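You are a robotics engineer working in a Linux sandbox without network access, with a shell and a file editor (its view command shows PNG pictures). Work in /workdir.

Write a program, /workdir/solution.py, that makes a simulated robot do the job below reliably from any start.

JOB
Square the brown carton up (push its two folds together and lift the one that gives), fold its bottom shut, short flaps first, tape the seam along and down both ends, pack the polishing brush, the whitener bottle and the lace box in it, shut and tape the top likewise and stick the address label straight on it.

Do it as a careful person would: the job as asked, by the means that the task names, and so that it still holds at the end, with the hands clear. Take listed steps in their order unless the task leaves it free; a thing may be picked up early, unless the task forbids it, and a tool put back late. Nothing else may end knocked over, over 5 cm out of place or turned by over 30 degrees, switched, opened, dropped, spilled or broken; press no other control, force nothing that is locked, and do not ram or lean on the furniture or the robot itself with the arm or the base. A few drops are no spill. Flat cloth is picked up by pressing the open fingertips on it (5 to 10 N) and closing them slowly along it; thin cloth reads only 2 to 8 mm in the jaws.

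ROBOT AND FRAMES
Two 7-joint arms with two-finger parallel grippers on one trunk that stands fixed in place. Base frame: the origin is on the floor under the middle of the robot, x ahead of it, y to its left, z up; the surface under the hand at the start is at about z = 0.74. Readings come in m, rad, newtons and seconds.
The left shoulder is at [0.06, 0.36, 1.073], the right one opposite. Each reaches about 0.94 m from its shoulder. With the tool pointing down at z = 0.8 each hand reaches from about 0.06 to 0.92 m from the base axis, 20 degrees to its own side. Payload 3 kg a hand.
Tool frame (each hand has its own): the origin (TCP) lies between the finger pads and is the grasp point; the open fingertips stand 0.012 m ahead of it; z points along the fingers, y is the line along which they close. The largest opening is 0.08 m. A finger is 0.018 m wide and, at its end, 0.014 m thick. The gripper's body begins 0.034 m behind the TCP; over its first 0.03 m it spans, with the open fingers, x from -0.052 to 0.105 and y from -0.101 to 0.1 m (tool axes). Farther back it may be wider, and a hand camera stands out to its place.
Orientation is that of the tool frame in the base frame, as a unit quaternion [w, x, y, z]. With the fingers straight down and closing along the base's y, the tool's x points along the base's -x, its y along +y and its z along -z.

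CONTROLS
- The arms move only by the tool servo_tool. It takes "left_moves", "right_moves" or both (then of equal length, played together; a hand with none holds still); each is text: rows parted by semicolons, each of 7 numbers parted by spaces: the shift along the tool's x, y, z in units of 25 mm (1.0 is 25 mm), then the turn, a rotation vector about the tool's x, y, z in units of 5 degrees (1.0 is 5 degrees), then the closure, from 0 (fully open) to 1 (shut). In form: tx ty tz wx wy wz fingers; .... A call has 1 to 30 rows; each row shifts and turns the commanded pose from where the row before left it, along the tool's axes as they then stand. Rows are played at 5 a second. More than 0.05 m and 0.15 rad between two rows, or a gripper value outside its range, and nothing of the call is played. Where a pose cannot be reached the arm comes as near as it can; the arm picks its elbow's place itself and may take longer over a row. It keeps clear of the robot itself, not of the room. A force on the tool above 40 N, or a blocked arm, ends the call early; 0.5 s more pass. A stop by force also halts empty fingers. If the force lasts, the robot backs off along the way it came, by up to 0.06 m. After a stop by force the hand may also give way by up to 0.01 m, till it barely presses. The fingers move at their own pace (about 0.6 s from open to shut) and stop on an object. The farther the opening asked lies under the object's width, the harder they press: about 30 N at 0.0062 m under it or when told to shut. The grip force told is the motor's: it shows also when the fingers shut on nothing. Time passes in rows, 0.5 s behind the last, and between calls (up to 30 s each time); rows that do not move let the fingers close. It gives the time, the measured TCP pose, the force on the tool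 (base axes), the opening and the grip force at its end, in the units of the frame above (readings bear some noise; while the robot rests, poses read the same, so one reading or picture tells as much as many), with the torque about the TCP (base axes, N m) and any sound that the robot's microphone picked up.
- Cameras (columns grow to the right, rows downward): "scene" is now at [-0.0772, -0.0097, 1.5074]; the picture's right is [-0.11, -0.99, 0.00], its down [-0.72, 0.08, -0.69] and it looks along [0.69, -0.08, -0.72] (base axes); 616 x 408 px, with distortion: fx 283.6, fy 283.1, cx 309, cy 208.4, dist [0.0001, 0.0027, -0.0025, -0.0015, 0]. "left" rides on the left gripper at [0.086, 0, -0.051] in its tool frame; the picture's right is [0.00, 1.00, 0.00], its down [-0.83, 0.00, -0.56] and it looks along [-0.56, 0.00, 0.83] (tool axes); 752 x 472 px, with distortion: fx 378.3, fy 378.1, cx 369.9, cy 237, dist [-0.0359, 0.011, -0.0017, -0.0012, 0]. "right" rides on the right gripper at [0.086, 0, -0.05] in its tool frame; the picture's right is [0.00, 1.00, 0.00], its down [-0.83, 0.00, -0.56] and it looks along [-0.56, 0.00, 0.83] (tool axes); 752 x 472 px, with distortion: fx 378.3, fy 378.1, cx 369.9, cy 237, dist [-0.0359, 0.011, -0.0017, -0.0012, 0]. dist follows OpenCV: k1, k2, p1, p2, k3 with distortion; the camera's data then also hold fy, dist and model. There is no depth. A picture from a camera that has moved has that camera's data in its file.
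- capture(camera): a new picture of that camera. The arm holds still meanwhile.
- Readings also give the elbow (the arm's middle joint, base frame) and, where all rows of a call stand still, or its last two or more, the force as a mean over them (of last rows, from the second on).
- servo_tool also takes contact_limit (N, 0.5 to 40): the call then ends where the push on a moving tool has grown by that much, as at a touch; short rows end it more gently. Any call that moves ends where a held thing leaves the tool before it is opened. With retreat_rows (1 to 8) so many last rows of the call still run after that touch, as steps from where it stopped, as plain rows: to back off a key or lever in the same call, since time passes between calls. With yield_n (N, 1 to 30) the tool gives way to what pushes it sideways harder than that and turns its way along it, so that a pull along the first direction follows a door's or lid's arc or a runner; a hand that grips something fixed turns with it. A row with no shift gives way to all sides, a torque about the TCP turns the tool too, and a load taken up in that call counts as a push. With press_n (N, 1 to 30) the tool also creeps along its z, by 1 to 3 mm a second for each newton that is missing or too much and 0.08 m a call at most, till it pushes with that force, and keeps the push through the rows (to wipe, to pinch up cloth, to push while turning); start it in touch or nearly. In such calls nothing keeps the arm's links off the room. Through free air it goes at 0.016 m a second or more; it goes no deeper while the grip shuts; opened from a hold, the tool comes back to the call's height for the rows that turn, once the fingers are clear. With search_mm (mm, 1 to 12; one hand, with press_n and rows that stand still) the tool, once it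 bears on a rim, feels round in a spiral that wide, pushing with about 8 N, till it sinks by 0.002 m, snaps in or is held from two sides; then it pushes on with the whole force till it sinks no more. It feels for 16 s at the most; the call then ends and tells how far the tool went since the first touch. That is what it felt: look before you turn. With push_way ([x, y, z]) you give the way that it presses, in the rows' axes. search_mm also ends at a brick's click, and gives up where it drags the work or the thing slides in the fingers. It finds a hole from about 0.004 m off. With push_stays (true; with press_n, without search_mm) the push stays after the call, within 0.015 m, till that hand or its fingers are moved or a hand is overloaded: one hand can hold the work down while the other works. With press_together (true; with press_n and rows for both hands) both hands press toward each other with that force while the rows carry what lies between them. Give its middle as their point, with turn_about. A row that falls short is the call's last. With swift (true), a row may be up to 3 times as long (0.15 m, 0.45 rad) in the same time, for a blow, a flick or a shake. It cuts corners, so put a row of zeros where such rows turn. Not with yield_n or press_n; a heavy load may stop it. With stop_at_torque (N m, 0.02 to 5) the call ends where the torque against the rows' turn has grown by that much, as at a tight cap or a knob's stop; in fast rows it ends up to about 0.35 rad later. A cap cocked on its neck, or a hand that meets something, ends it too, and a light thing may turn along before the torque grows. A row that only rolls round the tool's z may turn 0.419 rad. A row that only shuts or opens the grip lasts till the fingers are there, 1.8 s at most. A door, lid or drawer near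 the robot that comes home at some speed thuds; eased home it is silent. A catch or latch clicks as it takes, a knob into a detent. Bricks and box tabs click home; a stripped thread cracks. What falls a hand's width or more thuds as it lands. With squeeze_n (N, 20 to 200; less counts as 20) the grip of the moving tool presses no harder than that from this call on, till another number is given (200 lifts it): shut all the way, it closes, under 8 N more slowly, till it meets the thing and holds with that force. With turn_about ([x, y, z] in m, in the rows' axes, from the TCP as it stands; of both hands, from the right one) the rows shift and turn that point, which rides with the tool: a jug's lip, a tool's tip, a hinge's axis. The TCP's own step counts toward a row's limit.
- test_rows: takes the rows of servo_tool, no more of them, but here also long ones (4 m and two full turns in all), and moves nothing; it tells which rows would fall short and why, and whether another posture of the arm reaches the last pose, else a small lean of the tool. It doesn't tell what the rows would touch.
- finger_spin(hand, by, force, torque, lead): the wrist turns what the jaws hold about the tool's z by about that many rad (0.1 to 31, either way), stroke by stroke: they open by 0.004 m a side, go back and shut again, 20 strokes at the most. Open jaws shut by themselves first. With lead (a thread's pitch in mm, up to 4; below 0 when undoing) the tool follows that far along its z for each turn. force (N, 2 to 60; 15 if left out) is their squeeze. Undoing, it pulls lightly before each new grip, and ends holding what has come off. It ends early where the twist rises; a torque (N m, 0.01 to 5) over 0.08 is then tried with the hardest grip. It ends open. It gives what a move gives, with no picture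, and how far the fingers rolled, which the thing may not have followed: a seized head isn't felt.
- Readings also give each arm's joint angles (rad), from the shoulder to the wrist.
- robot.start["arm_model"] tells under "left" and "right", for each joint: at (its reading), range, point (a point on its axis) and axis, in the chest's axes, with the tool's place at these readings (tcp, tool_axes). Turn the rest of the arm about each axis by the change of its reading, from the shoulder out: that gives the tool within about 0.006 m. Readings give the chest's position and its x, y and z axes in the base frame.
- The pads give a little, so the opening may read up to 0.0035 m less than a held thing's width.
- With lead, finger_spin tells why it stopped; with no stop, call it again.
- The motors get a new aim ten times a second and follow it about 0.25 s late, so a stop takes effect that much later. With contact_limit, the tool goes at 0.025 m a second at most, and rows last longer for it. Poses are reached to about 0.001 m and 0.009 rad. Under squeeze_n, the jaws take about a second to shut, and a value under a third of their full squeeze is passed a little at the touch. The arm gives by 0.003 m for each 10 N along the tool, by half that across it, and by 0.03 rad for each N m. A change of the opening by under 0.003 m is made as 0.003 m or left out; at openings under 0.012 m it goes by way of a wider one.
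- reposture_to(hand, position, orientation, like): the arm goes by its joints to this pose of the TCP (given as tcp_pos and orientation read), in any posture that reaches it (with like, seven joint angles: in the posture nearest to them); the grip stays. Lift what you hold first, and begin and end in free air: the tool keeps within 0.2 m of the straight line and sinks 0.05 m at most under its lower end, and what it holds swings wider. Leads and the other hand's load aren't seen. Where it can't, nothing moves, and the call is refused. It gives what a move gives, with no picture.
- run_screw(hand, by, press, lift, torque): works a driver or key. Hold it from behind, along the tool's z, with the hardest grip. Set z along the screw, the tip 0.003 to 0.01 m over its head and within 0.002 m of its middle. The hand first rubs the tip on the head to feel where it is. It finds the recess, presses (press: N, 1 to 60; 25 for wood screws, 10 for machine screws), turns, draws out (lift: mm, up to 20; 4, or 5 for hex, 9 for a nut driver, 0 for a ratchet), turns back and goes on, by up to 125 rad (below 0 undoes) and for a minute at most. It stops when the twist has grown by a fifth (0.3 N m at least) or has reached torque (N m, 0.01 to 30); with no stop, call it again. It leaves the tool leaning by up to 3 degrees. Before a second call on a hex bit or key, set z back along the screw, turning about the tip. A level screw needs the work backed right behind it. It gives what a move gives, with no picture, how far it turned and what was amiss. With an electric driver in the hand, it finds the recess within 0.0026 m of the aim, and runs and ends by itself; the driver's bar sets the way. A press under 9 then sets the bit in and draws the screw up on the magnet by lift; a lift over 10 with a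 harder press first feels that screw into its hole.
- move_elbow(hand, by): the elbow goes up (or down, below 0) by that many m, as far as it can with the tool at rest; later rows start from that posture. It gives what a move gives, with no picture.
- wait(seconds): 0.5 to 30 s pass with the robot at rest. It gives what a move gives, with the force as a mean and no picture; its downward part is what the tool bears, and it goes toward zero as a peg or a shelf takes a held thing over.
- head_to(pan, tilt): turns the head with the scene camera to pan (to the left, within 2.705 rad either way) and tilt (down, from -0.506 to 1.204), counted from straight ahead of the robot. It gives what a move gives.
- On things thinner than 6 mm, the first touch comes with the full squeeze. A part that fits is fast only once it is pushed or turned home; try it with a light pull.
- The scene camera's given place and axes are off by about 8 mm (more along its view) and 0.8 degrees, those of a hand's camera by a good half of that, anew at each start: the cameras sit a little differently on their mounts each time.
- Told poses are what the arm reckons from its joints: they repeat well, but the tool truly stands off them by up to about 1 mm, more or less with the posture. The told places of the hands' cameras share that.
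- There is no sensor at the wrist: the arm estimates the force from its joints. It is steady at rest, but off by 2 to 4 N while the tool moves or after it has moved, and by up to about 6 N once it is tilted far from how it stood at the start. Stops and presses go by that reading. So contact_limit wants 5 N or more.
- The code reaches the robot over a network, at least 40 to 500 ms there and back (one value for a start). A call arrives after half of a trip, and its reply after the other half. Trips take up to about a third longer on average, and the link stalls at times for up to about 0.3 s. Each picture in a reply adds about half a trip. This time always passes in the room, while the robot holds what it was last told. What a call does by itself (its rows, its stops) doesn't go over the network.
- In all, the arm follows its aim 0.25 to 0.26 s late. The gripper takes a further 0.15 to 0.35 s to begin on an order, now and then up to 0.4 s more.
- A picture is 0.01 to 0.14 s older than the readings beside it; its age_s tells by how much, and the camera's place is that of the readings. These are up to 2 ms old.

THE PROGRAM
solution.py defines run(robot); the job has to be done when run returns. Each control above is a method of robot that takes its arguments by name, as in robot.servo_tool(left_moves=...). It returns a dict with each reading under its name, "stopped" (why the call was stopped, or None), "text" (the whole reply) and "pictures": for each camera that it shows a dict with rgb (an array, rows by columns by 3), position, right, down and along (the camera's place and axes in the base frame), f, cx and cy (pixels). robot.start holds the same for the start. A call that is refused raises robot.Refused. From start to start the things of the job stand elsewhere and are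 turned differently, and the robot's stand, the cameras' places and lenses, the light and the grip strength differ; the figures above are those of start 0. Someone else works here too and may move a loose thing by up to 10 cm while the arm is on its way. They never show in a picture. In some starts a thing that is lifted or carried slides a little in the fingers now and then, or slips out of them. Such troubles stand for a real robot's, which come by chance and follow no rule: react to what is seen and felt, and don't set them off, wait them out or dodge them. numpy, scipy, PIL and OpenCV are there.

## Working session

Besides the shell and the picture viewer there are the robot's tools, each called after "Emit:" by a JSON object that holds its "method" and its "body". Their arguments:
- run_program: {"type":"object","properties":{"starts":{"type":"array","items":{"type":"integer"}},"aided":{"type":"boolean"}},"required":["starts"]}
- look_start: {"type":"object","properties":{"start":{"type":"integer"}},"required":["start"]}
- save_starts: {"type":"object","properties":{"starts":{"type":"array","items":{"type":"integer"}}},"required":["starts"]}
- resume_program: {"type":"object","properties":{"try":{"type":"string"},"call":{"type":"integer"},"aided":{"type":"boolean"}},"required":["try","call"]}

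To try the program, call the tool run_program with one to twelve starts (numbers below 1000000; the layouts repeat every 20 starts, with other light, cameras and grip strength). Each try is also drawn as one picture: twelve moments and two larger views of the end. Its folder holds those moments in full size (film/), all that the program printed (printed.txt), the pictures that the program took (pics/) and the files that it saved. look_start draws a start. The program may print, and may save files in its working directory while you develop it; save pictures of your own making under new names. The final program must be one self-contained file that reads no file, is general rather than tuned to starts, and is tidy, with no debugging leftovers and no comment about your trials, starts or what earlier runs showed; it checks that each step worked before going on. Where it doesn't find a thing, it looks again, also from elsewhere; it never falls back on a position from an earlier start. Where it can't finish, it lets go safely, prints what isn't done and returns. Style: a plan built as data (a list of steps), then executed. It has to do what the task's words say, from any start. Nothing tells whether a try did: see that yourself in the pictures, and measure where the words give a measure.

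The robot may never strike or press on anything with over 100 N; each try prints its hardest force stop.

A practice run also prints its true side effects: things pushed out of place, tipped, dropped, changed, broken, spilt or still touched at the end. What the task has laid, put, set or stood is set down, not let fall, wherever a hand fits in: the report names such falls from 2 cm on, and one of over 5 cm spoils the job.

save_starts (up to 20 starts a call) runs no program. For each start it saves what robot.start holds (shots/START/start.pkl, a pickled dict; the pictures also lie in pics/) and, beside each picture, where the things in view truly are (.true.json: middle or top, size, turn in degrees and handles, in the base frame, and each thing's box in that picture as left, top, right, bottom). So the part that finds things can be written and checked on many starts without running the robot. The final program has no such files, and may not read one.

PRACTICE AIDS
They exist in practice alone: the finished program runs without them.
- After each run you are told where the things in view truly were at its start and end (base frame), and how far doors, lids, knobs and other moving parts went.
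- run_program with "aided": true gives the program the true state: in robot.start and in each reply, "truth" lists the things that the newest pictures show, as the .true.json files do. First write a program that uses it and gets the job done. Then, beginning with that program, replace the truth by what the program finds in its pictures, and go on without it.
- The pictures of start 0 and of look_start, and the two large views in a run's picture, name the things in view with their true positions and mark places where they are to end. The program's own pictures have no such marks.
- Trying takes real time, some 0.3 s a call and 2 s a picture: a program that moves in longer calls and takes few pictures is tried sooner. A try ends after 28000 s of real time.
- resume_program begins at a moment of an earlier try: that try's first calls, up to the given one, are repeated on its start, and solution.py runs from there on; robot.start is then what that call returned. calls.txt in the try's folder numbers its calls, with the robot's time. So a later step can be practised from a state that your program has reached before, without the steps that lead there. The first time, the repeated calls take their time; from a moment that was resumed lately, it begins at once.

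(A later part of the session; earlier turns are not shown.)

```bash
cd /workdir && cat parts/50_ways.py
```

```text
# ---------------------------------------------------------------- ways to set the carton up

def shut_tips(point, normal, R):
    """The pose in which the shut fingertips touch a surface at a point."""
    own = np.abs(normal @ R)
    return placed(point + normal * (0.009 * own[0] + 0.014 * own[1]), R, TIP * Z, 0.0)


def with_hover(poses, height, gap=None):
    """The poses, begun and ended from above."""
    return [shifted(poses[0], height * Z, gap), *poses, shifted(poses[-1], height * Z, gap)]


def glide(first, last, steps):
    """Cartons evenly spaced from after the first up to the last."""
    return [first.with_numbers(first.numbers() + (last.numbers() - first.numbers()) * k / steps)
            for k in range(1, steps + 1)]


def dragging_ways(path):
    """The spread fingertips press on the flat carton and draw it along."""
    ways = []
    for yaw, (along, across) in itertools.product(range(0, 360, 45), ((0, 0), (0.06, 0), (-0.06, 0), (0, -0.06))):
        poses = [placed(c.middle + along * c.along + across * c.across + (TABLE + 0.002) * Z,
                        tool_axes(-Z, heading(c.yaw + yaw)), TIP * Z, OPEN) for c in path]
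        ways.append(Way(with_hover(poses, 0.08), cost=2 * math.hypot(along, across)))
    return ways


def opening_ways(carton, hand):
    """The fingertips' edges push the two folds together; the right one follows its fold up and back."""
    outward, lean = (-carton.along, 6) if hand == "left" else (carton.along, 8)
    R = tool_axes(leaning(outward, lean), -carton.along)
    poses = []
    for k, shear in enumerate((2, 2, 5, 8, 14, 21, 30, 40, 50, 60, 70, 80, 89, 75, 60, 45, 35, 25, 25)):
        squeeze = np.interp(k, (0, 1, 3, 6, 17, 18), (-0.012, 0.007, 0.0055, 0.001, 0.001, -0.011))
        fold = np.interp(shear, (2, 90), (0, 0.02)) - (LENGTH + WIDTH) / 2
        if hand == "left":
            stop = max(CARD * sin(shear), (CARD - 0.0612 * cos(shear)) / sin(shear) + 0.0368)
            along, up = fold - stop + squeeze, np.interp(k, (6, 9), (0.003, 0.006))
        else:
            along, up = fold + LENGTH + WIDTH * cos(shear) - squeeze, 0.003 + WIDTH * sin(shear)
        edge = vec(-0.009 if hand == "left" else 0.009, 0, TIP)
        poses.append(placed(carton.middle + along * carton.along + (TABLE + up) * Z, R, edge, 0.0))
    return [Way(with_hover(poses, 0.11))]


def standing_ways(carton, goal):
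    """One finger hooks under the upper layer's near flap; the hand tips the tube up, pinches it and sets it down."""
    span = HEIGHT + 2 * FLAP
    pivot = carton.middle + carton.across * span / 2 + TABLE * Z
    lip = -carton.across * span + (CARD + WIDTH * sin(carton.shear)) * Z
    drag = goal.at(0, WIDTH * sin(goal.shear) / 2, FLAP) - (pivot + turn(-carton.along, 90) @ lip)
    ways = []
    for camera, pitch, skew, along in itertools.product((1, -1), (40, 50), (-15, 0, 30), (0, 0.05)):
        def hold(angle, gap, by=0.0 * Z):
            R = tool_axes(leaning(-carton.across, 90 - max(angle, pitch)), -camera * carton.along) @ turn(Y, skew)
            point = pivot + turn(-carton.along, angle) @ lip + along * carton.along + by
            return placed(point, R, vec(0, -camera * gap / 2, -0.013 + 0.0002 * abs(skew)), gap)

        poses = [hold(0, 0.05, by) for by in (0.1 * Z - 0.05 * carton.across, -0.01 * Z - 0.035 * carton.across, -0.01 * Z)]
        poses += [hold(angle, 0.05) for angle in (0, 10, 20, 28, 35)]
        poses += [hold(35, gap) for gap in (0.04, 0.03, 0.02, 0.01, 0)]
        poses += [hold(35 + 55 * k, 0, k * (drag + 0.008 * Z)) for k in np.linspace(0, 1, 7)[1:]]
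        poses += [hold(90, 0, drag)]
        poses += [poses[-1]._replace(gap=0.04), shifted(poses[-1], 0.08 * Z, 0.04)]
        ways.append(Way(poses, cost=0.01 * (pitch - 40) + 0.003 * abs(skew) + 2 * along))
    return ways


def pinching_ways(path, hand):
    """The hand pinches a short flap of the standing carton and goes along with it through a path."""
    lifts = [0] + [0.003] * (len(path) - 2) + [0]
    off_corner = np.interp(path[0].shear, (20, 50), (0.045, 0))
    ways = []
    for end in (1, -1):
        for camera in (1, -1):
            poses = []
            for carton, lift in zip(path, lifts):
                run = heading(carton.yaw + carton.shear)
                point = carton.at(end * LENGTH / 2, 0, 0.06 + lift) + end * (cross(run, Z) * CARD / 2 - run * off_corner)
                poses.append(Pose(point, tool_axes(-Z, camera * run), 0.0))
            poses = [poses[0]._replace(gap=0.04), *poses, poses[-1]._replace(gap=0.04)]
            ways.append(Way(with_hover(poses, 0.07), end if hand == "left" else -end))
    return ways


def caging_ways(path, hand):
    """The open fingers straddle a corner of a carton whose flaps are folded, and go along with it through a path."""
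    ways = []
    for (end, side), (lean, camera) in itertools.product(itertools.product((1, -1), repeat=2), ((0, 1), (20, 1), (0, -1))):
        poses = []
        for carton, off in ((path[0], 0.016), *((carton, -0.002) for carton in path), (path[-1], 0.016)):
            out = unit(end * carton.along + side * carton.across)
            point = carton.at(end * (LENGTH / 2 + CARD), side * (WIDTH / 2 + CARD), -0.02) + (off - 0.035) * out
            poses.append(placed(point, tool_axes(leaning(out, lean), camera * out), vec(-0.009 * camera, 0, TIP), 0.07))
        if camera > 0 or path[0].shut:
            ways.append(Way(with_hover(poses, 0.08), (end + 2 * side) * (1 if hand == "left" else -1)))
    return ways


# ---------------------------------------------------------------- ways to pick things up

Grip = namedtuple("Grip", "point axes width")
ROLLER, ROLLER_RADIUS = vec(0.142, -0.0495, TABLE + 0.03), 0.012
GRIPS = {
    BOX: [Grip(vec(0.006 * camera, 0, TABLE + 0.021), tool_axes(-Z, camera * X), 0.048) for camera in (1, -1)],
    BRUSH: [Grip(vec(-0.014 * camera, 0, TABLE + 0.029), tool_axes(-Z, camera * X), 0.042) for camera in (1, -1)],
    BOTTLE: [Grip((TABLE + 0.068) * Z, tool_axes(leaning(heading(a), 20), heading(a)), 0.028) for a in range(0, 360, 30)],
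    GUN: [Grip(vec(x, -0.017, ROLLER[2]), tool_axes(leaning(-X, tilt), camera * X), 0.022)
          for x, tilt, camera in ((-0.034, 25, 1), (-0.032, 14, -1))],
}
BULKS = {
    BOX: [(x, 0, 0.015, 0.03) for x in (-0.02, 0.02)],
    BRUSH: [(x, 0, 0.019, 0.03) for x in (-0.04, 0, 0.04)],
    BOTTLE: [(0, 0, 0.025, 0.03)],
    GUN: [*((0.036 + 0.028 * cos(a), 0.01 + 0.028 * sin(a), 0.03, 0.031) for a in range(0, 360, 60)),
          *((*ROLLER[:2], z, 0.013) for z in (0.015, 0.045)), (0.105, -0.028, 0.03, 0.026),
          *((x, -0.017, 0.03, 0.018) for x in (-0.08, -0.11, -0.138))],
}


def load_of(name, grip):
    """Balls that cover a thing, in the axes of the tool that holds it."""
    balls = np.array(BULKS[name])
    return (balls[:, :3] + TABLE * Z - grip.point) @ grip.axes, balls[:, 3]


def fetching_ways(pose, grips):
    """The hand comes down on a thing that stands at a pose."""
    holds = [Pose(posed(grip.point, pose), turn(Z, pose[2]) @ grip.axes, min(grip.width + 0.036, 0.072)) for grip in grips]
    return [Way([shifted(hold, 0.11 * Z), hold], note=grip) for hold, grip in zip(holds, grips)]


def sliding_ways(top, by):
    """The shut fingers press on a thing's top and slide it along."""
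    return [Way(with_hover([placed(point - 0.003 * Z, tool_axes(-Z, heading(yaw)), TIP * Z, 0.0) for point in (top, top + by)], 0.08))
            for yaw in range(0, 360, 30)]


# ---------------------------------------------------------------- ways to shut and tape it

HANDOVER, RESUME = 6, 9
TOP_GIVE, WALL_PUSH = 0.006, 6.5


def short_flap_ways(carton, hand):
    """The open hand's inner finger folds a short flap in and down, then creases it against its wall."""
    line = [(-0.025, 0.125), (-0.025, 0.065), (-0.01, 0.065), (0.015, 0.055), (0.03, 0.04), (0.04, 0.02), (0.042, 0),
            (0.042, -0.038), (0.026, -0.038), (0.042, -0.038), (0.042, 0.02), (0.03, 0.125)]
    ways = []
    for end in (1, -1):
        out = end * carton.along
        for side in (1, -1):
            R = tool_axes(-Z, side * carton.across * cos(20) + out * sin(20))
            inner = vec(0, -0.047 * np.sign(R[:, 1] @ out), TIP)
            poses = [placed(carton.at(end * (LENGTH / 2 - d), 0, z - 0.003), R, inner, OPEN) for d, z in line]
            ways.append(Way(poses, end if hand == "left" else -end))
    return ways


def long_flap_ways(carton, hand):
    """The shut fingers push a long flap over from outside, press it and lift off."""
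    line = [(0, 0.125, 0.03), (0, 0.066, 0.03), (0, 0.066, 0.004), (15, 0.066, 0), (35, 0.06, 0), (60, 0.052, 0),
            (78, 0.045, 0), (92, 0.042, 0), (50, 0.052, 0.004), (25, 0.08, 0.02), (0, 0.125, 0.03)]
    ways = []
    for side in (1, -1):
        out = side * carton.across
        holds = [(tool_axes(leaning(out, lean), turn(Z, yaw) @ out), 0.004 * abs(lean - 20) + 0.003 * abs(yaw))
                 for lean in (0, 15, 30, 45) for yaw in (-30, 0, 30)]
        for end in (1, -1):
            for skew in (0, 30, 60):
                towards = end * carton.along * cos(skew) + out * sin(skew)
                holds.append((tool_axes(leaning(towards, 24), towards), 0.15))
        for R, cost in holds:
            poses = []
            for angle, radius, off in line:
                normal = out * cos(angle) + Z * sin(angle)
                point = carton.at(0, side * WIDTH / 2, 0) + radius * (Z * cos(angle) - out * sin(angle))
                poses.append(shut_tips(point + normal * (CARD + off), normal, R))
            ways.append(Way(poses, side if hand == "left" else -side, cost))
    return ways


def tape_ways(carton, grip):
    """The gun's roller runs up one end wall, along the seam and down the other end wall, clearing the corners."""
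    end, r = LENGTH / 2 + CARD, ROLLER_RADIUS
    wall, top = end + r - 0.012, r - TOP_GIVE
    ways = []
    for way in (1, -1):
        travel = way * carton.along
        for first, last, cost in ((-10, 66, 0), (3, 62, 0.1)):
            line = [(-end - 0.05, 0.04, first), (-end - 0.03, -0.058, first), (-wall, -0.058, first),
                    (-wall, r + 0.012, first), (-end + 0.008, top, first / 2), (-end + 0.004, top, first / 2),
                    (-0.06, top, 8), (-0.02, top, 16), (0.02, top, 24), (0.06, top - 0.001, 33),
                    (end - 0.003, top - 0.001, 48), (end + 0.028, r, 50), (end + 0.028, -0.014, last),
                    (wall, -0.014, last), (wall, 0, last), (wall, -0.056, last),
                    (end + 0.035, -0.055, last), (end + 0.07, 0.06, 35)]
            poses = []
            for along, up, lean in line:
                x, y = leaning(travel, lean), leaning(travel, 90 + lean)
                axes = np.column_stack([x, y, cross(x, y)])
                roller = carton.at(way * along, 0, CARD + up)
                poses.append(Pose(roller + axes @ (grip.point - ROLLER), axes @ grip.axes, 0.0))
            ways.append(Way(poses, way, cost, grip))
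    return ways


def holding_ways(carton, way):
    """At the seam's far end each fingertip takes a long flap down, closing in as the flap does."""
    ways = []
    for yaw, lean, camera in itertools.product((0, 12, -12, 24, -24), (0, 25, 45), (1, -1)):
        towards = way * heading(carton.yaw + yaw)
        R = tool_axes(leaning(towards, lean), camera * towards)
        ways.append(Way([placed(carton.at(way * (0.1 - 0.04 * abs(sin(yaw))), 0, up), R,
                                vec(camera * 0.009 * bool(lean), 0, TIP), gap)
                         for up, gap in ((0.09, OPEN), (0.052, OPEN), (0.025, 0.063), (CARD, 0.058))], cost=0.005 * abs(yaw)))
    return ways


def steadying_ways(carton, way):
    """The shut fingers press on the top, behind the gun or beside its track."""
    ways = []
    for along, across in ((-0.05, 0), (-0.1, 0), (-0.1, 0.06), (-0.1, -0.06), (-0.04, 0.06), (0.03, -0.072)):
        for azimuth, (lean, camera) in itertools.product(range(0, 360, 45), ((20, 0), (20, 90), (45, 180))):
            R = tool_axes(leaning(heading(azimuth), lean), heading(azimuth + camera))
            pose = shut_tips(carton.at(way * along, way * across, CARD), Z, R)
            ways.append(Way([shifted(pose, up * Z) for up in (0.05, 0.015, 0)], cost=abs(along) + 5 * abs(across)))
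    return ways


def inspecting_ways(carton, way):
    """The hand's camera looks at one end of the seam and the wall below it."""
    ways = []
    for yaw, slant, camera in itertools.product((0, 25, -25), (48, 36, 24), (1, -1)):
        out = way * heading(carton.yaw + yaw)
        eye = carton.at(way * 0.09, 0, 0) - 0.28 * leaning(out, slant)
        pose = placed(eye, tool_axes(leaning(out, slant - 30 * camera), camera * out), CAMERA, OPEN)
        ways.append(Way([pose], cost=0.004 * abs(yaw) + 0.015 * (48 - slant)))
    return ways


def turning_line(carton, out):
    """Points on the axis that the carton is rolled about, beside one wall, with the roll that goes with each."""
    half = np.abs(carton.frame()[1].T @ out) @ (LENGTH / 2, WIDTH / 2, 0) + CARD
    before, after, clamp = RIM[BOTTOM_UP] - 0.072, TABLE + 0.075, -0.005
    line = [(0.035, before + 0.12, 0), (0.016, before, 0), (clamp, before, 0), (clamp, before + 0.03, 0)]
    line += [(clamp, 0.99, roll) for roll in range(0, 181, 30)]
    line += [(clamp, after + 0.02, 180), (clamp, after - 0.001, 180), (0.016, after, 180), (0.04, after + 0.1, 180)]
    return [(carton.middle + (half + off) * out + z * Z, roll) for off, z, roll in line]


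def rolling_ways(carton, out):
    """The spread fingertips lie nearly flat on a wall, where alone they have a hold, and roll the carton over."""
    ways = []
    for sense, level in itertools.product((1, -1), (30, 90, 150)):
        poses = []
        for point, roll in turning_line(carton, out):
            lean = np.interp(roll, (level - 30, level + 30), (11, -11))
            R = turn(out, sense * roll) @ tool_axes(leaning(out, 90 - lean), -Z)
            poses.append(placed(point + 0.009 * abs(sin(lean)) * out, R, TIP * Z, 0.05))
        ways.append(Way(poses))
    return ways


def backing_ways(carton, out):
    """The edge of the shut fingertips is the pivot on the opposite wall."""
    ways = []
    for (lean, camera), swivel in itertools.product(((42, -1), (26, -1), (26, 1)), (0, 35, -35, 65, -65)):
        R = turn(out, swivel) @ tool_axes(leaning(out, 90 - lean), camera * Z)
        ways.append(Way([placed(point - 0.006 * Z, R, vec(0.009 * camera, 0, TIP), 0.0)
                         for point, _ in turning_line(carton, out)], cost=0.002 * abs(swivel)))
    return ways


# ---------------------------------------------------------------- ways to pack it

ENTRY = [(0, 0.012, 0.259, 10, 0), (0, 0.012, 0.142, 10, 0), (0, 0.028, 0.138, 10, 0), (0.006, 0.027, 0.104, 5, 5)]
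STOWAGE = {
    BOX: (-1, -1, [*ENTRY, (0.028, 0.0265, 0.064, 0, 18), (0.028, 0.0265, 0.044, 0, 18), (0.028, 0.0265, 0.034, 0, 18)]),
    BRUSH: (1, 1, [*ENTRY, (0.033, 0.0265, 0.064, 0, 18), (0.033, 0.0265, 0.049, 0, 18), (0.021, 0.0265, 0.043, 0, 11),
                   (0.021, 0.0265, 0.036, 0, 11)]),
    BOTTLE: (-1, 1, [(0, 0.052, 0.294, -20, 0), (0, 0.052, 0.159, -20, 0), (0, 0.041, 0.149, -20, 0),
                     (0.022, 0.042, 0.124, -20, 7), (0.023, 0.045, 0.088, -20, 7), (0.018, 0.045, 0.083, -20, 0),
                     (0.018, 0.045, 0.073, -20, 0)]),
}


def stowing_ways(carton, name):
    """The hand barely fits the carton, so first one side of it and then the other passes the flaps' edges.

    The things end close together in the middle, where the short flaps do not sweep.
    """
    end, side, line = STOWAGE[name]
    poses = []
    for along, across, height, pitch, roll in line:
        R = turn(-end * carton.across, roll) @ tool_axes(leaning(side * carton.across, pitch), -side * carton.across)
        poses.append(Pose(carton.at(end * along, side * across, TABLE + height - RIM[UPRIGHT]), R, 0.0))
    return [Way(poses + [shifted(poses[-1], up * Z, GRIPS[name][0].width + 0.016) for up in (0.04, 0.19)])]


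# ---------------------------------------------------------------- ways to label it

LABEL_LENGTH, LABEL_TAB = 0.114, 0.03
LABEL_LOAD = (np.array([(x, 0, z) for x in (-0.02, 0.02) for z in (0.04, 0.09)]), np.full(4, 0.025))


def by_the_tab(root, ahead, pitch, camera, gap):
    """The pose in which the fingers have the label's tab between them, with the tab's root at a point."""
    return placed(root, tool_axes(leaning(-ahead, 90 - pitch), camera * cross(Z, ahead)), (TIP + 0.016) * Z, gap)


def peeling_ways(pose, camera):
    """The fingers take the tab that overhangs the feeder and draw it up and forward."""
    ahead = heading(pose[2])
    root = posed(vec(LABEL_TAB - LABEL_LENGTH / 2, 0, TABLE + 0.075), pose)
    line = [(-0.04, 0.08, 0.04), (-0.035, -0.006, 0.04), (0, -0.006, 0.04), (0, 0, 0.02), (0, 0, 0), (0.036, 0.073, 0),
            (0.036, 0.16, 0)]
    return [Way([by_the_tab(root + far * ahead + up * Z, ahead, 42, camera, gap) for far, up, gap in line])]


def laying_ways(carton, camera):
    """The hanging label's far end goes down first and the rest bends after it; then the fingers slide off the tab."""
    ways = []
    for way in (1, -1):
        ahead, end = way * carton.along, carton.at(way * LABEL_LENGTH / 2, -0.041, CARD + 0.002)
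        line = [(40, 49, 0.06), (40, 49, 0.002), (43, 40, 0), (47, 30, 0), (52, 20, 0), (58, 11, 0)]
        poses = [by_the_tab(end + up * Z - (LABEL_LENGTH - LABEL_TAB) * leaning(-ahead, 90 - slope), ahead, pitch, camera, 0.0)
                 for pitch, slope, up in line]
        poses += [shifted(poses[-1], up * Z - back * poses[-1].R[:, 2], 0.012) for up, back in ((0, 0), (0.002, 0.025), (0.06, 0.04))]
        ways.append(Way(poses))
    return ways


def dabbing_ways(carton, pose):
    """The shut fingers press the label down along its middle and at its corners. A stroke would drag the carton."""
    spots = [(x, 0) for x in (0, -0.023, -0.046, 0.023, 0.046)] + [(x, y) for x in (0.046, -0.046) for y in (0.022, -0.022)]
    ways = []
    for yaw, lean in itertools.product(range(0, 360, 90), (0, 25)):
        R = tool_axes(leaning(heading(pose[2] + yaw), lean), heading(pose[2] + yaw))
        poses = [shut_tips(posed(vec(x, y, RIM[carton.stance] + CARD), pose), Z, R) for x, y in spots]
        ways.append(Way(with_hover(poses, 0.07), cost=0.01 * lean))
    return ways
```

```bash
cd /workdir && cat parts/71_handle.py parts/72_square.py
```

```text
def take(bench, hand, name, pickings, squeeze):
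    """Picks a thing up from the table, after a last look at it from above."""
    hands, pose = bench.hands, bench.things[name]
    merit, choice = beside(pickings, *hands.parked_balls(OTHER[hand]))
    bench.begin((merit, choice and {hand: choice}))
    seen = bench.sight(bench.view(hand), name, pose, seen=0.3)
    if not seen:
        raise Trouble(f"the {name} is not under the hand")
    print(name, 'seen', seen.pose - pose, seen.match, seen.seen, file=bench.robot.log)
    change = vec(*(seen.pose - pose)[:2], wrap(seen.pose[2] - pose[2], SYMMETRY[name]))
    if np.linalg.norm(change[:2]) > 0.008 or abs(change[2]) > 8:
        bench.things[name] = seen.pose
        raise Trouble(f"the {name} has been moved")
    grip, pose = choice.way.note, pose + change * (seen.seen > 0.85)
    hold = fetching_ways(pose, [grip])[0].poses[1]
    hands.move(hand, shifted(hold, 0.055 * Z), step=0.015)
    if hands.move(hand, hold, step=0.005, hold=1, contact_limit=10):
        raise Trouble(f"the {hand} hand met something above the {name}")
    hands.grip({hand: 0}, hold=6, squeeze_n=squeeze)
    if abs(hands.gap(hand) - grip.width) > 0.005:
        raise Trouble(f"the {hand} hand missed the {name}")
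    del bench.things[name]
    bench.held[hand], hands.load[hand] = (name, grip, pose), load_of(name, grip)
    hands.shift(hand, 0.11 * Z, step=0.015)


def put_back(bench, hand, aside=0 * X):
    """Sets what a hand holds down where it was taken from, or aside from there."""
    hands = bench.hands
    name, grip, pose = bench.held[hand]
    pose = pose + aside
    hover, hold = bench.take_up(bench.choose({hand: fetching_ways(pose, [grip])}, [bench.carton.block()], each=THOROUGH))[hand]
    hands.alight({hand: hold._replace(gap=0)})
    hands.grip({hand: hold.gap})
    del bench.held[hand]
    bench.things[name], hands.load[hand] = pose, NO_LOAD
    hands.move(hand, hover, step=0.025)


def lift_aside(bench, hand, name, pickings, by):
    take(bench, hand, name, pickings, GENTLE)
    put_back(bench, hand, by)


def slide_aside(bench, rated):
    hands = bench.hands
    tracks = bench.begin(rated)
    hands.alight({h: poses[1] for h, poses in tracks.items()})
    hands.play(tracks, 2, 3, step=0.003, hold=1)
    hands.play(tracks, 3)
    bench.locate()


def way_aside(bench, name, carton, suits):
    """The move that shifts one of the goods by the shortest free way that suits, or None. The bottle is lifted, others slid."""
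    pose, bulk = bench.things[name], [carton.block()]
    block, = blocks_of(name, pose)
    others = bench.blocks(name) + bulk
    needed = min(0.008, clearance(points_of(block), 0.0, others) - 0.001)
    shifts = sorted(itertools.product((0.03, 0.045, 0.06, 0.08, 0.11), range(0, 360, 30)),
                    key=lambda shift: shift[0] * (1 + abs(sin(shift[1]))))
    for by in (far * heading(pose[2] + way) for far, way in shifts):
        swept = np.concatenate([points_of(block) + k * by for k in (0.3, 0.6, 1)])
        if clearance(swept, 0.0, others) < needed or pose[0] + by[0] < bench.edge + 0.045 or not suits(by):
            continue
        if name == BOTTLE:
            for hand in HANDS:
                grips = [choice.way.note for choice in bench.pickings(name, hand, carton, by)]
                pickings = [c for c in bench.pickings(name, hand, carton) if any(c.way.note is grip for grip in grips)]
                if pickings:
                    return partial(lift_aside, bench, hand, name, pickings, by)
        else:
            rated = bench.choose_either(sliding_ways(block.centre + block.half * Z, by), bulk=bulk, without=[name])
            if rated[0] > 0.3:
                return partial(slide_aside, bench, rated)
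    return None


def best_of(candidates, rate, patience=250):
    """The best of the first candidates: the more have been rated, the less is enough. `rate` is told the merit to beat."""
    best = (0, None)
    for tried, candidate in enumerate(itertools.islice(candidates, 3 * patience)):
        best = max(best, (rate(candidate, best[0]), candidate), key=lambda rated: rated[0])
        if best[0] > np.interp(tried, (0, patience), (0.9, 0.25)):
            break
    return best


def slides(bench):
    """Free paths along which the flat carton can be slid, the shortest first."""
    carton, blocks = bench.carton, bench.blocks()
    outline = carton._replace(x=0, y=0, yaw=0).points()
    needed = min(0.012, carton.room(blocks) - 0.001)
    queue, met = [(0, (0, 0, 0), [])], {(0, 0, 0)}
    while queue:
        far, cell, path = heapq.heappop(queue)
        here = carton.with_numbers(carton.numbers() + np.pad(vec(0.015, 0.015, 5) * cell, (0, 5)))
        room = clearance(posed(outline, here[1:4]), 0.0, blocks)
        if room < needed or here.x < bench.edge + 0.07 or far > 0.35:
            continue
        if room > 0.012:
            yield path + [here]
        for step in itertools.product((-1, 0, 1), repeat=3):
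            beyond = tuple(np.add(cell, step))
            if beyond not in met:
                met.add(beyond)
                heapq.heappush(queue, (far + 0.015 * np.linalg.norm(step), beyond, path + [here]))


def opened(flat):
    x, y, _ = flat.middle - 0.003 * flat.along
    return flat._replace(x=x, y=y, shear=22)


def standing_plan(bench, carton, each):
    """The merit, the choice and the goal for standing the lying carton up where both hands can reach it."""
    best = (0, None, None)
    for aside, further in itertools.product((0, math.copysign(0.05, carton.y), math.copysign(0.1, carton.y)), (0, 0.05, -0.05)):
        goal = Carton(BOTTOM_UP, *(carton.middle + further * carton.across + aside * carton.along)[:2], carton.yaw, 30)
        if best[0] < 0.7 and goal.room(bench.blocks()) > 0.02 and goal.overhang(bench.edge) < -0.01:
            reach = 1.5 * bench.choose(for_both(pinching_ways, [goal, goal]), [goal.body()], each=2 * each)[0]
            if reach > best[0]:
                merit, choices = bench.choose_either(standing_ways(carton, goal), each=each)
                best = max(best, (min(merit, reach), choices, goal), key=lambda plan: plan[0])
    return best


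def opening_merit(bench, flat, to_beat=0):
    if min(flat.x - 0.1, flat.x - flat.along[0] * (LENGTH + WIDTH) / 2) < bench.edge:
        return 0
    merit = bench.choose(for_both(opening_ways, flat), each=6)[0]
    return min(merit, standing_plan(bench, opened(flat), each=3)[0]) if merit > to_beat else 0


def slide_clear(bench):
    """Slides the flat carton to where the hands can open it and stand it up, moving goods aside where they hem it in."""
    hands = bench.hands

    def rate(path, to_beat):
        merit = opening_merit(bench, path[-1], to_beat)
        return min(merit, 2 * bench.choose_either(dragging_ways(path), each=3)[0]) if merit > to_beat else 0

    def room(name, by=0 * X):
        return bench.carton.room(blocks_of(name, bench.things[name] + by))

    for attempt in range(7):
        if bench.carton.shear > 15 or opening_merit(bench, bench.carton) > 0.45:
            return
        merit, path = best_of(slides(bench), rate, 1000)
        moves = (way_aside(bench, name, bench.carton, lambda by: room(name, by) > room(name) + 0.05)
                 for name in sorted(GOODS, key=room) if merit < 0.45 and attempt < 4 and room(name) < 0.12)
        move = next(filter(None, moves), None)
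        if move:
            move()
        elif not path:
            break
        elif len(path) == 1:
            return
        else:
            tracks = bench.begin(bench.choose_either(dragging_ways(path)))
            bench.expect(path[-1], *path[1:-1:3])
            hands.alight({h: poses[1] for h, poses in tracks.items()})
            hands.play(tracks, 2, -1, step=0.012, swing=0.05, hold=1)
            hands.play(tracks, -1)
            bench.locate()
    raise Trouble("there is no room to open the carton")


def open_carton(bench):
    hands, flat = bench.hands, bench.carton
    if flat.shear > 15:
        return
    tracks = bench.begin(bench.choose(for_both(opening_ways, flat), each=THOROUGH))
    bench.expect(opened(flat), *(opened(flat)._replace(shear=shear) for shear in (10, 15, 20, 30, 35, 40)))
    hands.play(tracks, 1, 2, step=0.025, hold=1)
    hands.play(tracks, 2, 3, step=0.004, hold=1)
    hands.play(tracks, 3, 7, step=0.005)
    hands.play(tracks, 7, 14, step=0.012, hold=8)
    hands.play(tracks, 14, -1, step=0.012)
    hands.play(tracks, -1)
    if bench.locate().shear < 15:
        raise Trouble("the carton did not open")


def stand_up(bench):
    hands, lying = bench.hands, bench.carton
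    if lying.stance != LYING:
        return
    *rated, goal = standing_plan(bench, lying, THOROUGH // 3)
    tracks = bench.begin(rated)
    bench.expect(goal, *(goal._replace(shear=shear) for shear in (18, 24, 36, 42, 50)))
    hands.play(tracks, 1, 4, step=0.02)
    hands.play(tracks, 4, 13, step=0.012, hold=3)
    check_pinch(hands, tracks)
    hands.play(tracks, 13, -2, step=0.015, hold=2)
    hands.play(tracks, -2, -1, hold=3)
    hands.play(tracks, -1)
    if bench.locate().stance == LYING:
        raise Trouble("the carton did not stand up")


def check_pinch(hands, tracks):
    for hand in tracks:
        if hands.aim[hand].gap == 0 and not 0.0012 < hands.gap(hand) < 0.007:
            raise Trouble(f"the {hand} hand missed the flap")


def carry(bench, rated, goal, hold_at=None):
    """Takes hold of the standing carton and draws it along the chosen ways."""
    hands = bench.hands
    tracks = bench.begin(rated)
    bench.expect(goal, *(goal._replace(shear=shear) for shear in (66, 74, 82, 98, 106)))
    if hands.play(tracks, 1, 2, step=0.005, contact_limit=20):
        raise Trouble("a hand came down on the carton")
    hands.play(tracks, 2, 3, step=0.005, hold=4)
    check_pinch(hands, tracks)
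    if hold_at:
        hands.play(tracks, 3, 3 + hold_at, step=0.015, swing=0.1, hold=5)
    hands.play(tracks, 3 + (hold_at or 0), -2, step=0.015, swing=0.1, hold=2)
    hands.play(tracks, -2, -1, hold=3)
    hands.play(tracks, -1)
    return bench.locate()


def places_near(bench, carton, reach, yaws):
    """Free places for the standing carton, the nearest first."""
    steps = np.arange(-reach, reach + 0.001, 0.025)
    places = [carton._replace(x=carton.x + x, y=carton.y + y, yaw=carton.yaw + yaw) for x in steps for y in steps for yaw in yaws]
    places.sort(key=lambda c: math.dist(c[1:3], carton[1:3]) + 0.001 * abs(c.yaw - carton.yaw))
    return (c for c in places if c.overhang(bench.edge) < -0.012 and c.room(bench.blocks()) > 0.02)


def true_up(bench):
    """Shears the standing carton past the square by as much as it springs back."""
    spring = 45
    for _ in range(4):
        carton = bench.carton
        if abs(carton.shear - 90) < 2.5:
            return
        peak = 90 + math.copysign(spring, 90 - carton.shear)

        def plan(square, each):
            sheared = square._replace(shear=peak)
            path = [carton, *glide(carton, square, 5), *glide(square, sheared, 4), *glide(sheared, square, 4)]
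            if min(c.room(bench.blocks()) for c in path[2:]) < 0.012 or max(c.overhang(bench.edge) for c in path) > 0.01:
                return 0, None
            return bench.choose(for_both(pinching_ways, path), bulk=[carton.body()], each=each)

        places = places_near(bench, carton._replace(shear=90), 0.1, (0, -15, 15, -30, 30))
        place = best_of(places, lambda place, to_beat: plan(place, 6)[0], 100)[1]
        if not place:
            raise Trouble("there is no room to square the carton")
        carry(bench, plan(place, THOROUGH), place, hold_at=9)
    raise Trouble("the carton does not stay square")
```

```bash
cd /workdir && cat parts/74_shut.py parts/76_pack.py
```

```text
def folding_plan(bench, carton, ways, each):
    return bench.choose(for_both(ways, carton), [carton.body()], each=each // 3, close=[carton.block()])


def fold_short_flaps(bench):
    hands, carton = bench.hands, bench.carton
    if max(carton.flaps[::2]) > 20:
        return
    tracks = bench.begin(folding_plan(bench, carton, short_flap_ways, THOROUGH))
    bench.expect(*(carton._replace(flaps=(carton.flaps[0], a, carton.flaps[2], b)) for a in (96, 76) for b in (96, 76)))
    hands.play(tracks, 1, 2, step=0.025)
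    hands.play(tracks, 2, 7, step=0.01)
    hands.play(tracks, 7, 9, step=0.004)
    hands.wait(8)
    if max(hands.pose(hand).p[2] - hands.aim[hand].p[2] for hand in HANDS) > 0.005:
        raise Trouble("something is in the way of a short flap")
    hands.play(tracks, 9, step=0.025)
    if min(bench.locate().flaps[1::2]) < 60:
        raise Trouble("the short flaps do not stay down")


def fold_long_flaps(bench):
    hands, carton = bench.hands, bench.carton
    if min(carton.flaps[::2]) > FOLDED:
        return
    tracks = bench.begin(folding_plan(bench, carton, long_flap_ways, THOROUGH))
    bench.expect(*(carton._replace(flaps=(angle, 90, angle, 90)) for angle in (48, 38, 58, 25)))
    hands.play(tracks, 1, 3, step=0.02)
    hands.play(tracks, 3, 8, step=0.008)
    hands.wait(5)
    hands.play(tracks, 8, step=0.02)
    if min(bench.locate().flaps[::2]) <= FOLDED:
        raise Trouble("the long flaps do not stay folded")


def tape_plan(bench, carton, each, to_beat=0):
    """The merit, the gun's way, and the other hand's ways to hold the carton ahead of the gun and behind it."""
    shut, blocks = carton._replace(flaps=SHUT), bench.blocks(GUN)
    pickings = bench.pickings(GUN, "right", carton)
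    guns = [choice for grip in GRIPS[GUN] if any(picking.way.note is grip for picking in pickings)
            for choice in bench.planner.rate("right", tape_ways(shut, grip), blocks, [shut.block()], load_of(GUN, grip), each)]
    holds, best = {}, (to_beat, None)
    for gun in varied(sorted(guns, key=lambda choice: -choice.merit), 8):
        way, (centres, radii) = gun.way.side, gun.balls
        rated = [(gun.merit, gun)]
        for phase, ways in ((slice(HANDOVER + 1), holding_ways), (slice(RESUME, None), steadying_ways)):
            if min(merit for merit, _ in rated) > best[0]:
                if (way, ways) not in holds:
                    holds[way, ways] = bench.planner.rate("left", ways(shut, way), blocks, [shut.block()], each=each // 8 + 1)
                rated.append(beside(holds[way, ways], centres[phase], radii))
        merits, choices = zip(*rated)
        if min(merits) > best[0]:
            best = min(merits), choices
    return best if best[1] else (0, None)


def shutting_merit(bench, carton, to_beat, each=20):
    merit = tape_plan(bench, carton, each, to_beat)[0]
    for ways in (short_flap_ways, long_flap_ways):
        if merit > to_beat and min(carton.flaps[::2]) <= FOLDED:
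            merit = min(merit, folding_plan(bench, carton, ways, each)[0])
    return merit


def work_places(bench):
    """Free places for the standing carton, those first that mostly suit both arms: ahead and aslant."""
    places = [bench.carton._replace(x=bench.edge + x, y=y, yaw=bench.carton.yaw + wrap(yaw - bench.carton.yaw, 180), shear=90)
              for x in np.arange(0.11, 0.32, 0.03) for y in np.arange(-0.36, 0.05, 0.04) for yaw in range(0, 180, 10)]
    places.sort(key=lambda c: math.hypot(c.x - 0.5, c.y + 0.18) + 0.003 * abs(wrap(c.yaw - 25, 180)))
    return (c for c in places if c.overhang(bench.edge) < 0.01 and c.room(bench.blocks()) > 0.02)


def carrying_plan(bench, place, each):
    """The carton is drawn by its short flaps while they stand, by one alone once it cannot shear, else by two corners."""
    carton = bench.carton
    steps = 2 + round(math.dist(carton[1:3], place[1:3]) / 0.06 + abs(place.yaw - carton.yaw) / 20)
    path = [carton, *glide(carton, place, steps)]
    if min(c.room(bench.blocks()) for c in path[1:]) < 0.012:
        return 0, None
    if max(carton.flaps) > 15:
        return bench.choose(for_both(caging_ways, path), each=each)
    ways = for_both(pinching_ways, path)
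    if carton.stance == UPRIGHT:
        return bench.choose_either(ways["left"], bulk=[carton.body()], each=each)
    return bench.choose(ways, bulk=[carton.body()], each=each)


def make_room(merit_of, wanted, bench):
    """Brings the standing carton to where the arms can do the coming work on it."""
    def rate(place, to_beat):
        merit = merit_of(bench, place, to_beat)
        return min(merit, 2 * carrying_plan(bench, place, 4)[0]) if merit > to_beat else 0

    for enough in (wanted, 0.3, 0.2, 0.1):
        here = merit_of(bench, bench.carton, 0, THOROUGH)
        if here > enough:
            return
        merit, place = best_of(work_places(bench), rate)
        if merit > here:
            carry(bench, carrying_plan(bench, place, THOROUGH), place)
        elif here > 0.1:
            return
    raise Trouble("there is no place to work on the carton")


def press_down(bench, choice):
    """The left hand comes down on the carton's top while the right one stays where it is."""
    hands = bench.hands
    hands.grip({"left": choice.way.poses[0].gap})
    hover, near, *down = bench.take_up((choice.merit, {"left": choice}), busy="right")["left"]
    hands.move("left", near, step=0.02)
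    hands.move("left", *down, shifted(down[-1], -0.01 * Z), step=0.005, hold=1)
    if not -0.0085 < hands.pose("left").p[2] - down[-1].p[2] < 0.006:
        raise Trouble("the left hand does not rest on shut flaps")
    return hover


def roll_on_wall(hands, poses, grip, inward):
    """Leads the roller against a wall till the wrist feels the push or the gun gives in the fingers, then along the wall."""
    lever = cross(poses[0].R @ grip.axes.T @ (ROLLER - grip.point), -inward)
    hands.move("right", shifted(poses[0], -0.021 * inward), step=0.004, hold=1)
    free, gap = hands.torque("right"), hands.gap("right")
    for depth in np.arange(-0.015, 0.013, 0.002):
        hands.move("right", shifted(poses[0], depth * inward), step=0.003, hold=1)
        if (hands.torque("right") - free) @ lever > WALL_PUSH * lever @ lever or hands.gap("right") > gap + 0.0005:
            break
    hands.move("right", *(shifted(pose, depth * inward) for pose in poses[1:]), step=0.005, hold=1)


def tape_seam(bench):
    hands, carton = bench.hands, bench.carton
    merit, choices = tape_plan(bench, carton, THOROUGH)
    if not choices:
        raise Trouble("the tape gun cannot be led over the carton")
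    gun, ahead, behind = choices
    grip, travel = gun.way.note, gun.way.side * carton.along
    take(bench, "right", GUN, [c for c in bench.pickings(GUN, "right", carton) if c.way.note is grip], FIRM)
    tracks = bench.take_up((merit, {"right": gun}))
    bench.recheck()
    hover = press_down(bench, ahead)
    bench.expect(carton._replace(shear=90, flaps=SHUT))
    hands.play(tracks, 1, 2, step=0.02)
    roll_on_wall(hands, tracks["right"][2:4], grip, travel)
    longer = hands.feel_down("right", tracks["right"][4], 0.016, 0.02) - TOP_GIVE
    tracks = {"right": [shifted(pose, -longer * pose.R @ grip.axes.T @ X) for pose in tracks["right"]]}
    hands.play(tracks, 4, HANDOVER + 1, step=0.008, swing=0.05)
    hands.move("left", hover, step=0.02)
    hands.park(bench.everything(), busy="right")
    hands.play(tracks, HANDOVER + 1, RESUME + 1, step=0.008, swing=0.05)
    hover = press_down(bench, behind)
    hands.play(tracks, RESUME + 1, -5, step=0.008, swing=0.05)
    roll_on_wall(hands, tracks["right"][-5:-2], grip, -travel)
    hands.play(tracks, -2, step=0.02)
    hands.move("left", hover, step=0.02)
    put_back(bench, "right")
    if not bench.locate().shut:
        raise Trouble("the tape does not hold the flaps")
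    check_tape(bench)


def check_tape(bench):
    """Looks with a hand's camera whether the tape runs along each half of the seam and down its end."""
    carton = bench.carton
    for way in (1, -1):
        rated = bench.choose_either(inspecting_ways(carton, way), bulk=[carton.block()])
        view = bench.view(*bench.take_up(rated))
        seam = [carton.at(way * along, 0, CARD) for along in np.arange(0, 0.115, 0.01)]
        wall = [carton.at(way * (LENGTH / 2 + CARD), 0, -down) for down in np.arange(0.01, 0.045, 0.008)]
        points = np.array(seam + wall)
        bare = view.shows(points) & (view.sample(cv2.dilate(view.redness, np.ones((5, 5))), view.project(points)) < 0.22)
        if bare.sum() > 1:
            raise Trouble("there are gaps in the tape")


def turning_plan(bench, carton, each):
    """The merit and the choices for rolling the carton over between the hands, where it stands."""
    best = (0, None)
    for wall, hand in itertools.product(range(4), HANDS):
        out = heading(carton.yaw + 90 * wall)
        thick, radius = (WIDTH, 0.17) if wall % 2 else (LENGTH, 0.145)
        swept = upright_block(carton.middle, bearing(out), thick, 2 * radius, 0.99 - radius, 0.99 + radius)
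        if out[1] * (1 if hand == "left" else -1) > -0.3 and clearance(points_of(swept), 0.0, bench.blocks()) > 0.005:
            ways = {hand: rolling_ways(carton, out), OTHER[hand]: backing_ways(carton, -out)}
            best = max(best, bench.choose(ways, bulk=[carton.block(), swept], each=each), key=lambda rated: rated[0])
    return best


def turning_merit(bench, carton, to_beat, each=20):
    return 1 if carton.stance == UPRIGHT else turning_plan(bench, carton, each // 2)[0]


def turn_over(bench):
    hands, carton = bench.hands, bench.carton
    if carton.stance == UPRIGHT:
        return
    tracks = bench.begin(turning_plan(bench, carton, THOROUGH))
    lengthwise = abs((tracks["left"][1].p - tracks["right"][1].p) @ carton.along) > WIDTH
    bench.expect(Carton(UPRIGHT, carton.x, carton.y, carton.yaw + 180 * lengthwise))
    hands.play(tracks, 1, 2, step=0.02)
    hands.play(tracks, 2, 3, step=0.004, hold=2)
    hands.play(tracks, 3, 5, step=0.015, hold=1)
    hands.play(tracks, 5, 11, swing=0.11)
    hands.play(tracks, 11, 12, step=0.02)
    hands.play(tracks, 12, 13, step=0.004, hold=1)
    hands.play(tracks, 13, 14, step=0.005)
    hands.play(tracks, 14, step=0.02)
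    if bench.locate().stance != UPRIGHT:
        raise Trouble("the carton was not turned over")


def way_to_free(bench, name, hand, carton):
    """The move after which a hand can pick up a thing that is hemmed in, or None."""
    return way_aside(bench, name, carton, lambda by: all(bench.pickings(name, hand, carton, by - short * unit(by))
                                                         for short in (0, 0.014)))


def stowing_plan(bench, carton, name, each):
    """The merit and the choice of the hand that is best placed to put a thing in. Later things are likely to come free."""
    plans, pose, block = [(0, None)], bench.things[name], carton.block()
    later = any(other in bench.things for other in GOODS[:GOODS.index(name)])
    for hand in HANDS:
        merit, choices = bench.choose({hand: stowing_ways(carton, name)}, each=each, close=[lowered(block, 0.008)])
        if merit and not bench.pickings(name, hand, carton):
            slid = pose + 0.06 * heading(bearing(carton.middle - pose))
            merit = min(merit, 0.91, bench.choose({hand: fetching_ways(slid, GRIPS[name])}, without=bench.things, each=6)[0])
            merit = merit if merit and (later or way_to_free(bench, name, hand, carton)) else 0
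        plans.append((merit, choices))
    return max(plans, key=lambda plan: plan[0])


def packing_merit(bench, carton, to_beat, each=20):
    merit = shutting_merit(bench, carton, to_beat, each)
    for name in GOODS:
        if merit > to_beat and name in bench.things:
            merit = min(merit, stowing_plan(bench, carton, name, each // 2)[0])
    return merit


def pack(name, bench):
    hands = bench.hands
    if name not in bench.things:
        return
    choices = stowing_plan(bench, bench.carton, name, THOROUGH)[1]
    if not choices:
        raise Trouble(f"no hand can bring the {name} into the carton")
    hand, = choices
    for _ in range(3):
        move = not bench.pickings(name, hand, bench.carton) and way_to_free(bench, name, hand, bench.carton)
        if move:
            move()
    take(bench, hand, name, bench.pickings(name, hand, bench.carton), GENTLE)
    tracks = bench.begin((1, choices))
    hands.play(tracks, 1, 5, step=0.008, swing=0.05)
    hands.play(tracks, 5, -3, step=0.003, swing=0.03, contact_limit=12)
    hands.play(tracks, -3, -2, step=0.0015, hold=1, contact_limit=8)
    if abs(hands.gap(hand) - GRIPS[name][0].width) > 0.005 or hands.pose(hand).p[2] > tracks[hand][-3].p[2] + 0.012:
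        raise Trouble(f"the {name} did not reach the carton's floor")
    hands.grip({hand: tracks[hand][-1].gap}, squeeze_n=FIRM)
    del bench.held[hand]
    hands.load[hand] = NO_LOAD
    hands.play(tracks, -2, step=0.012)
    bench.locate()
```

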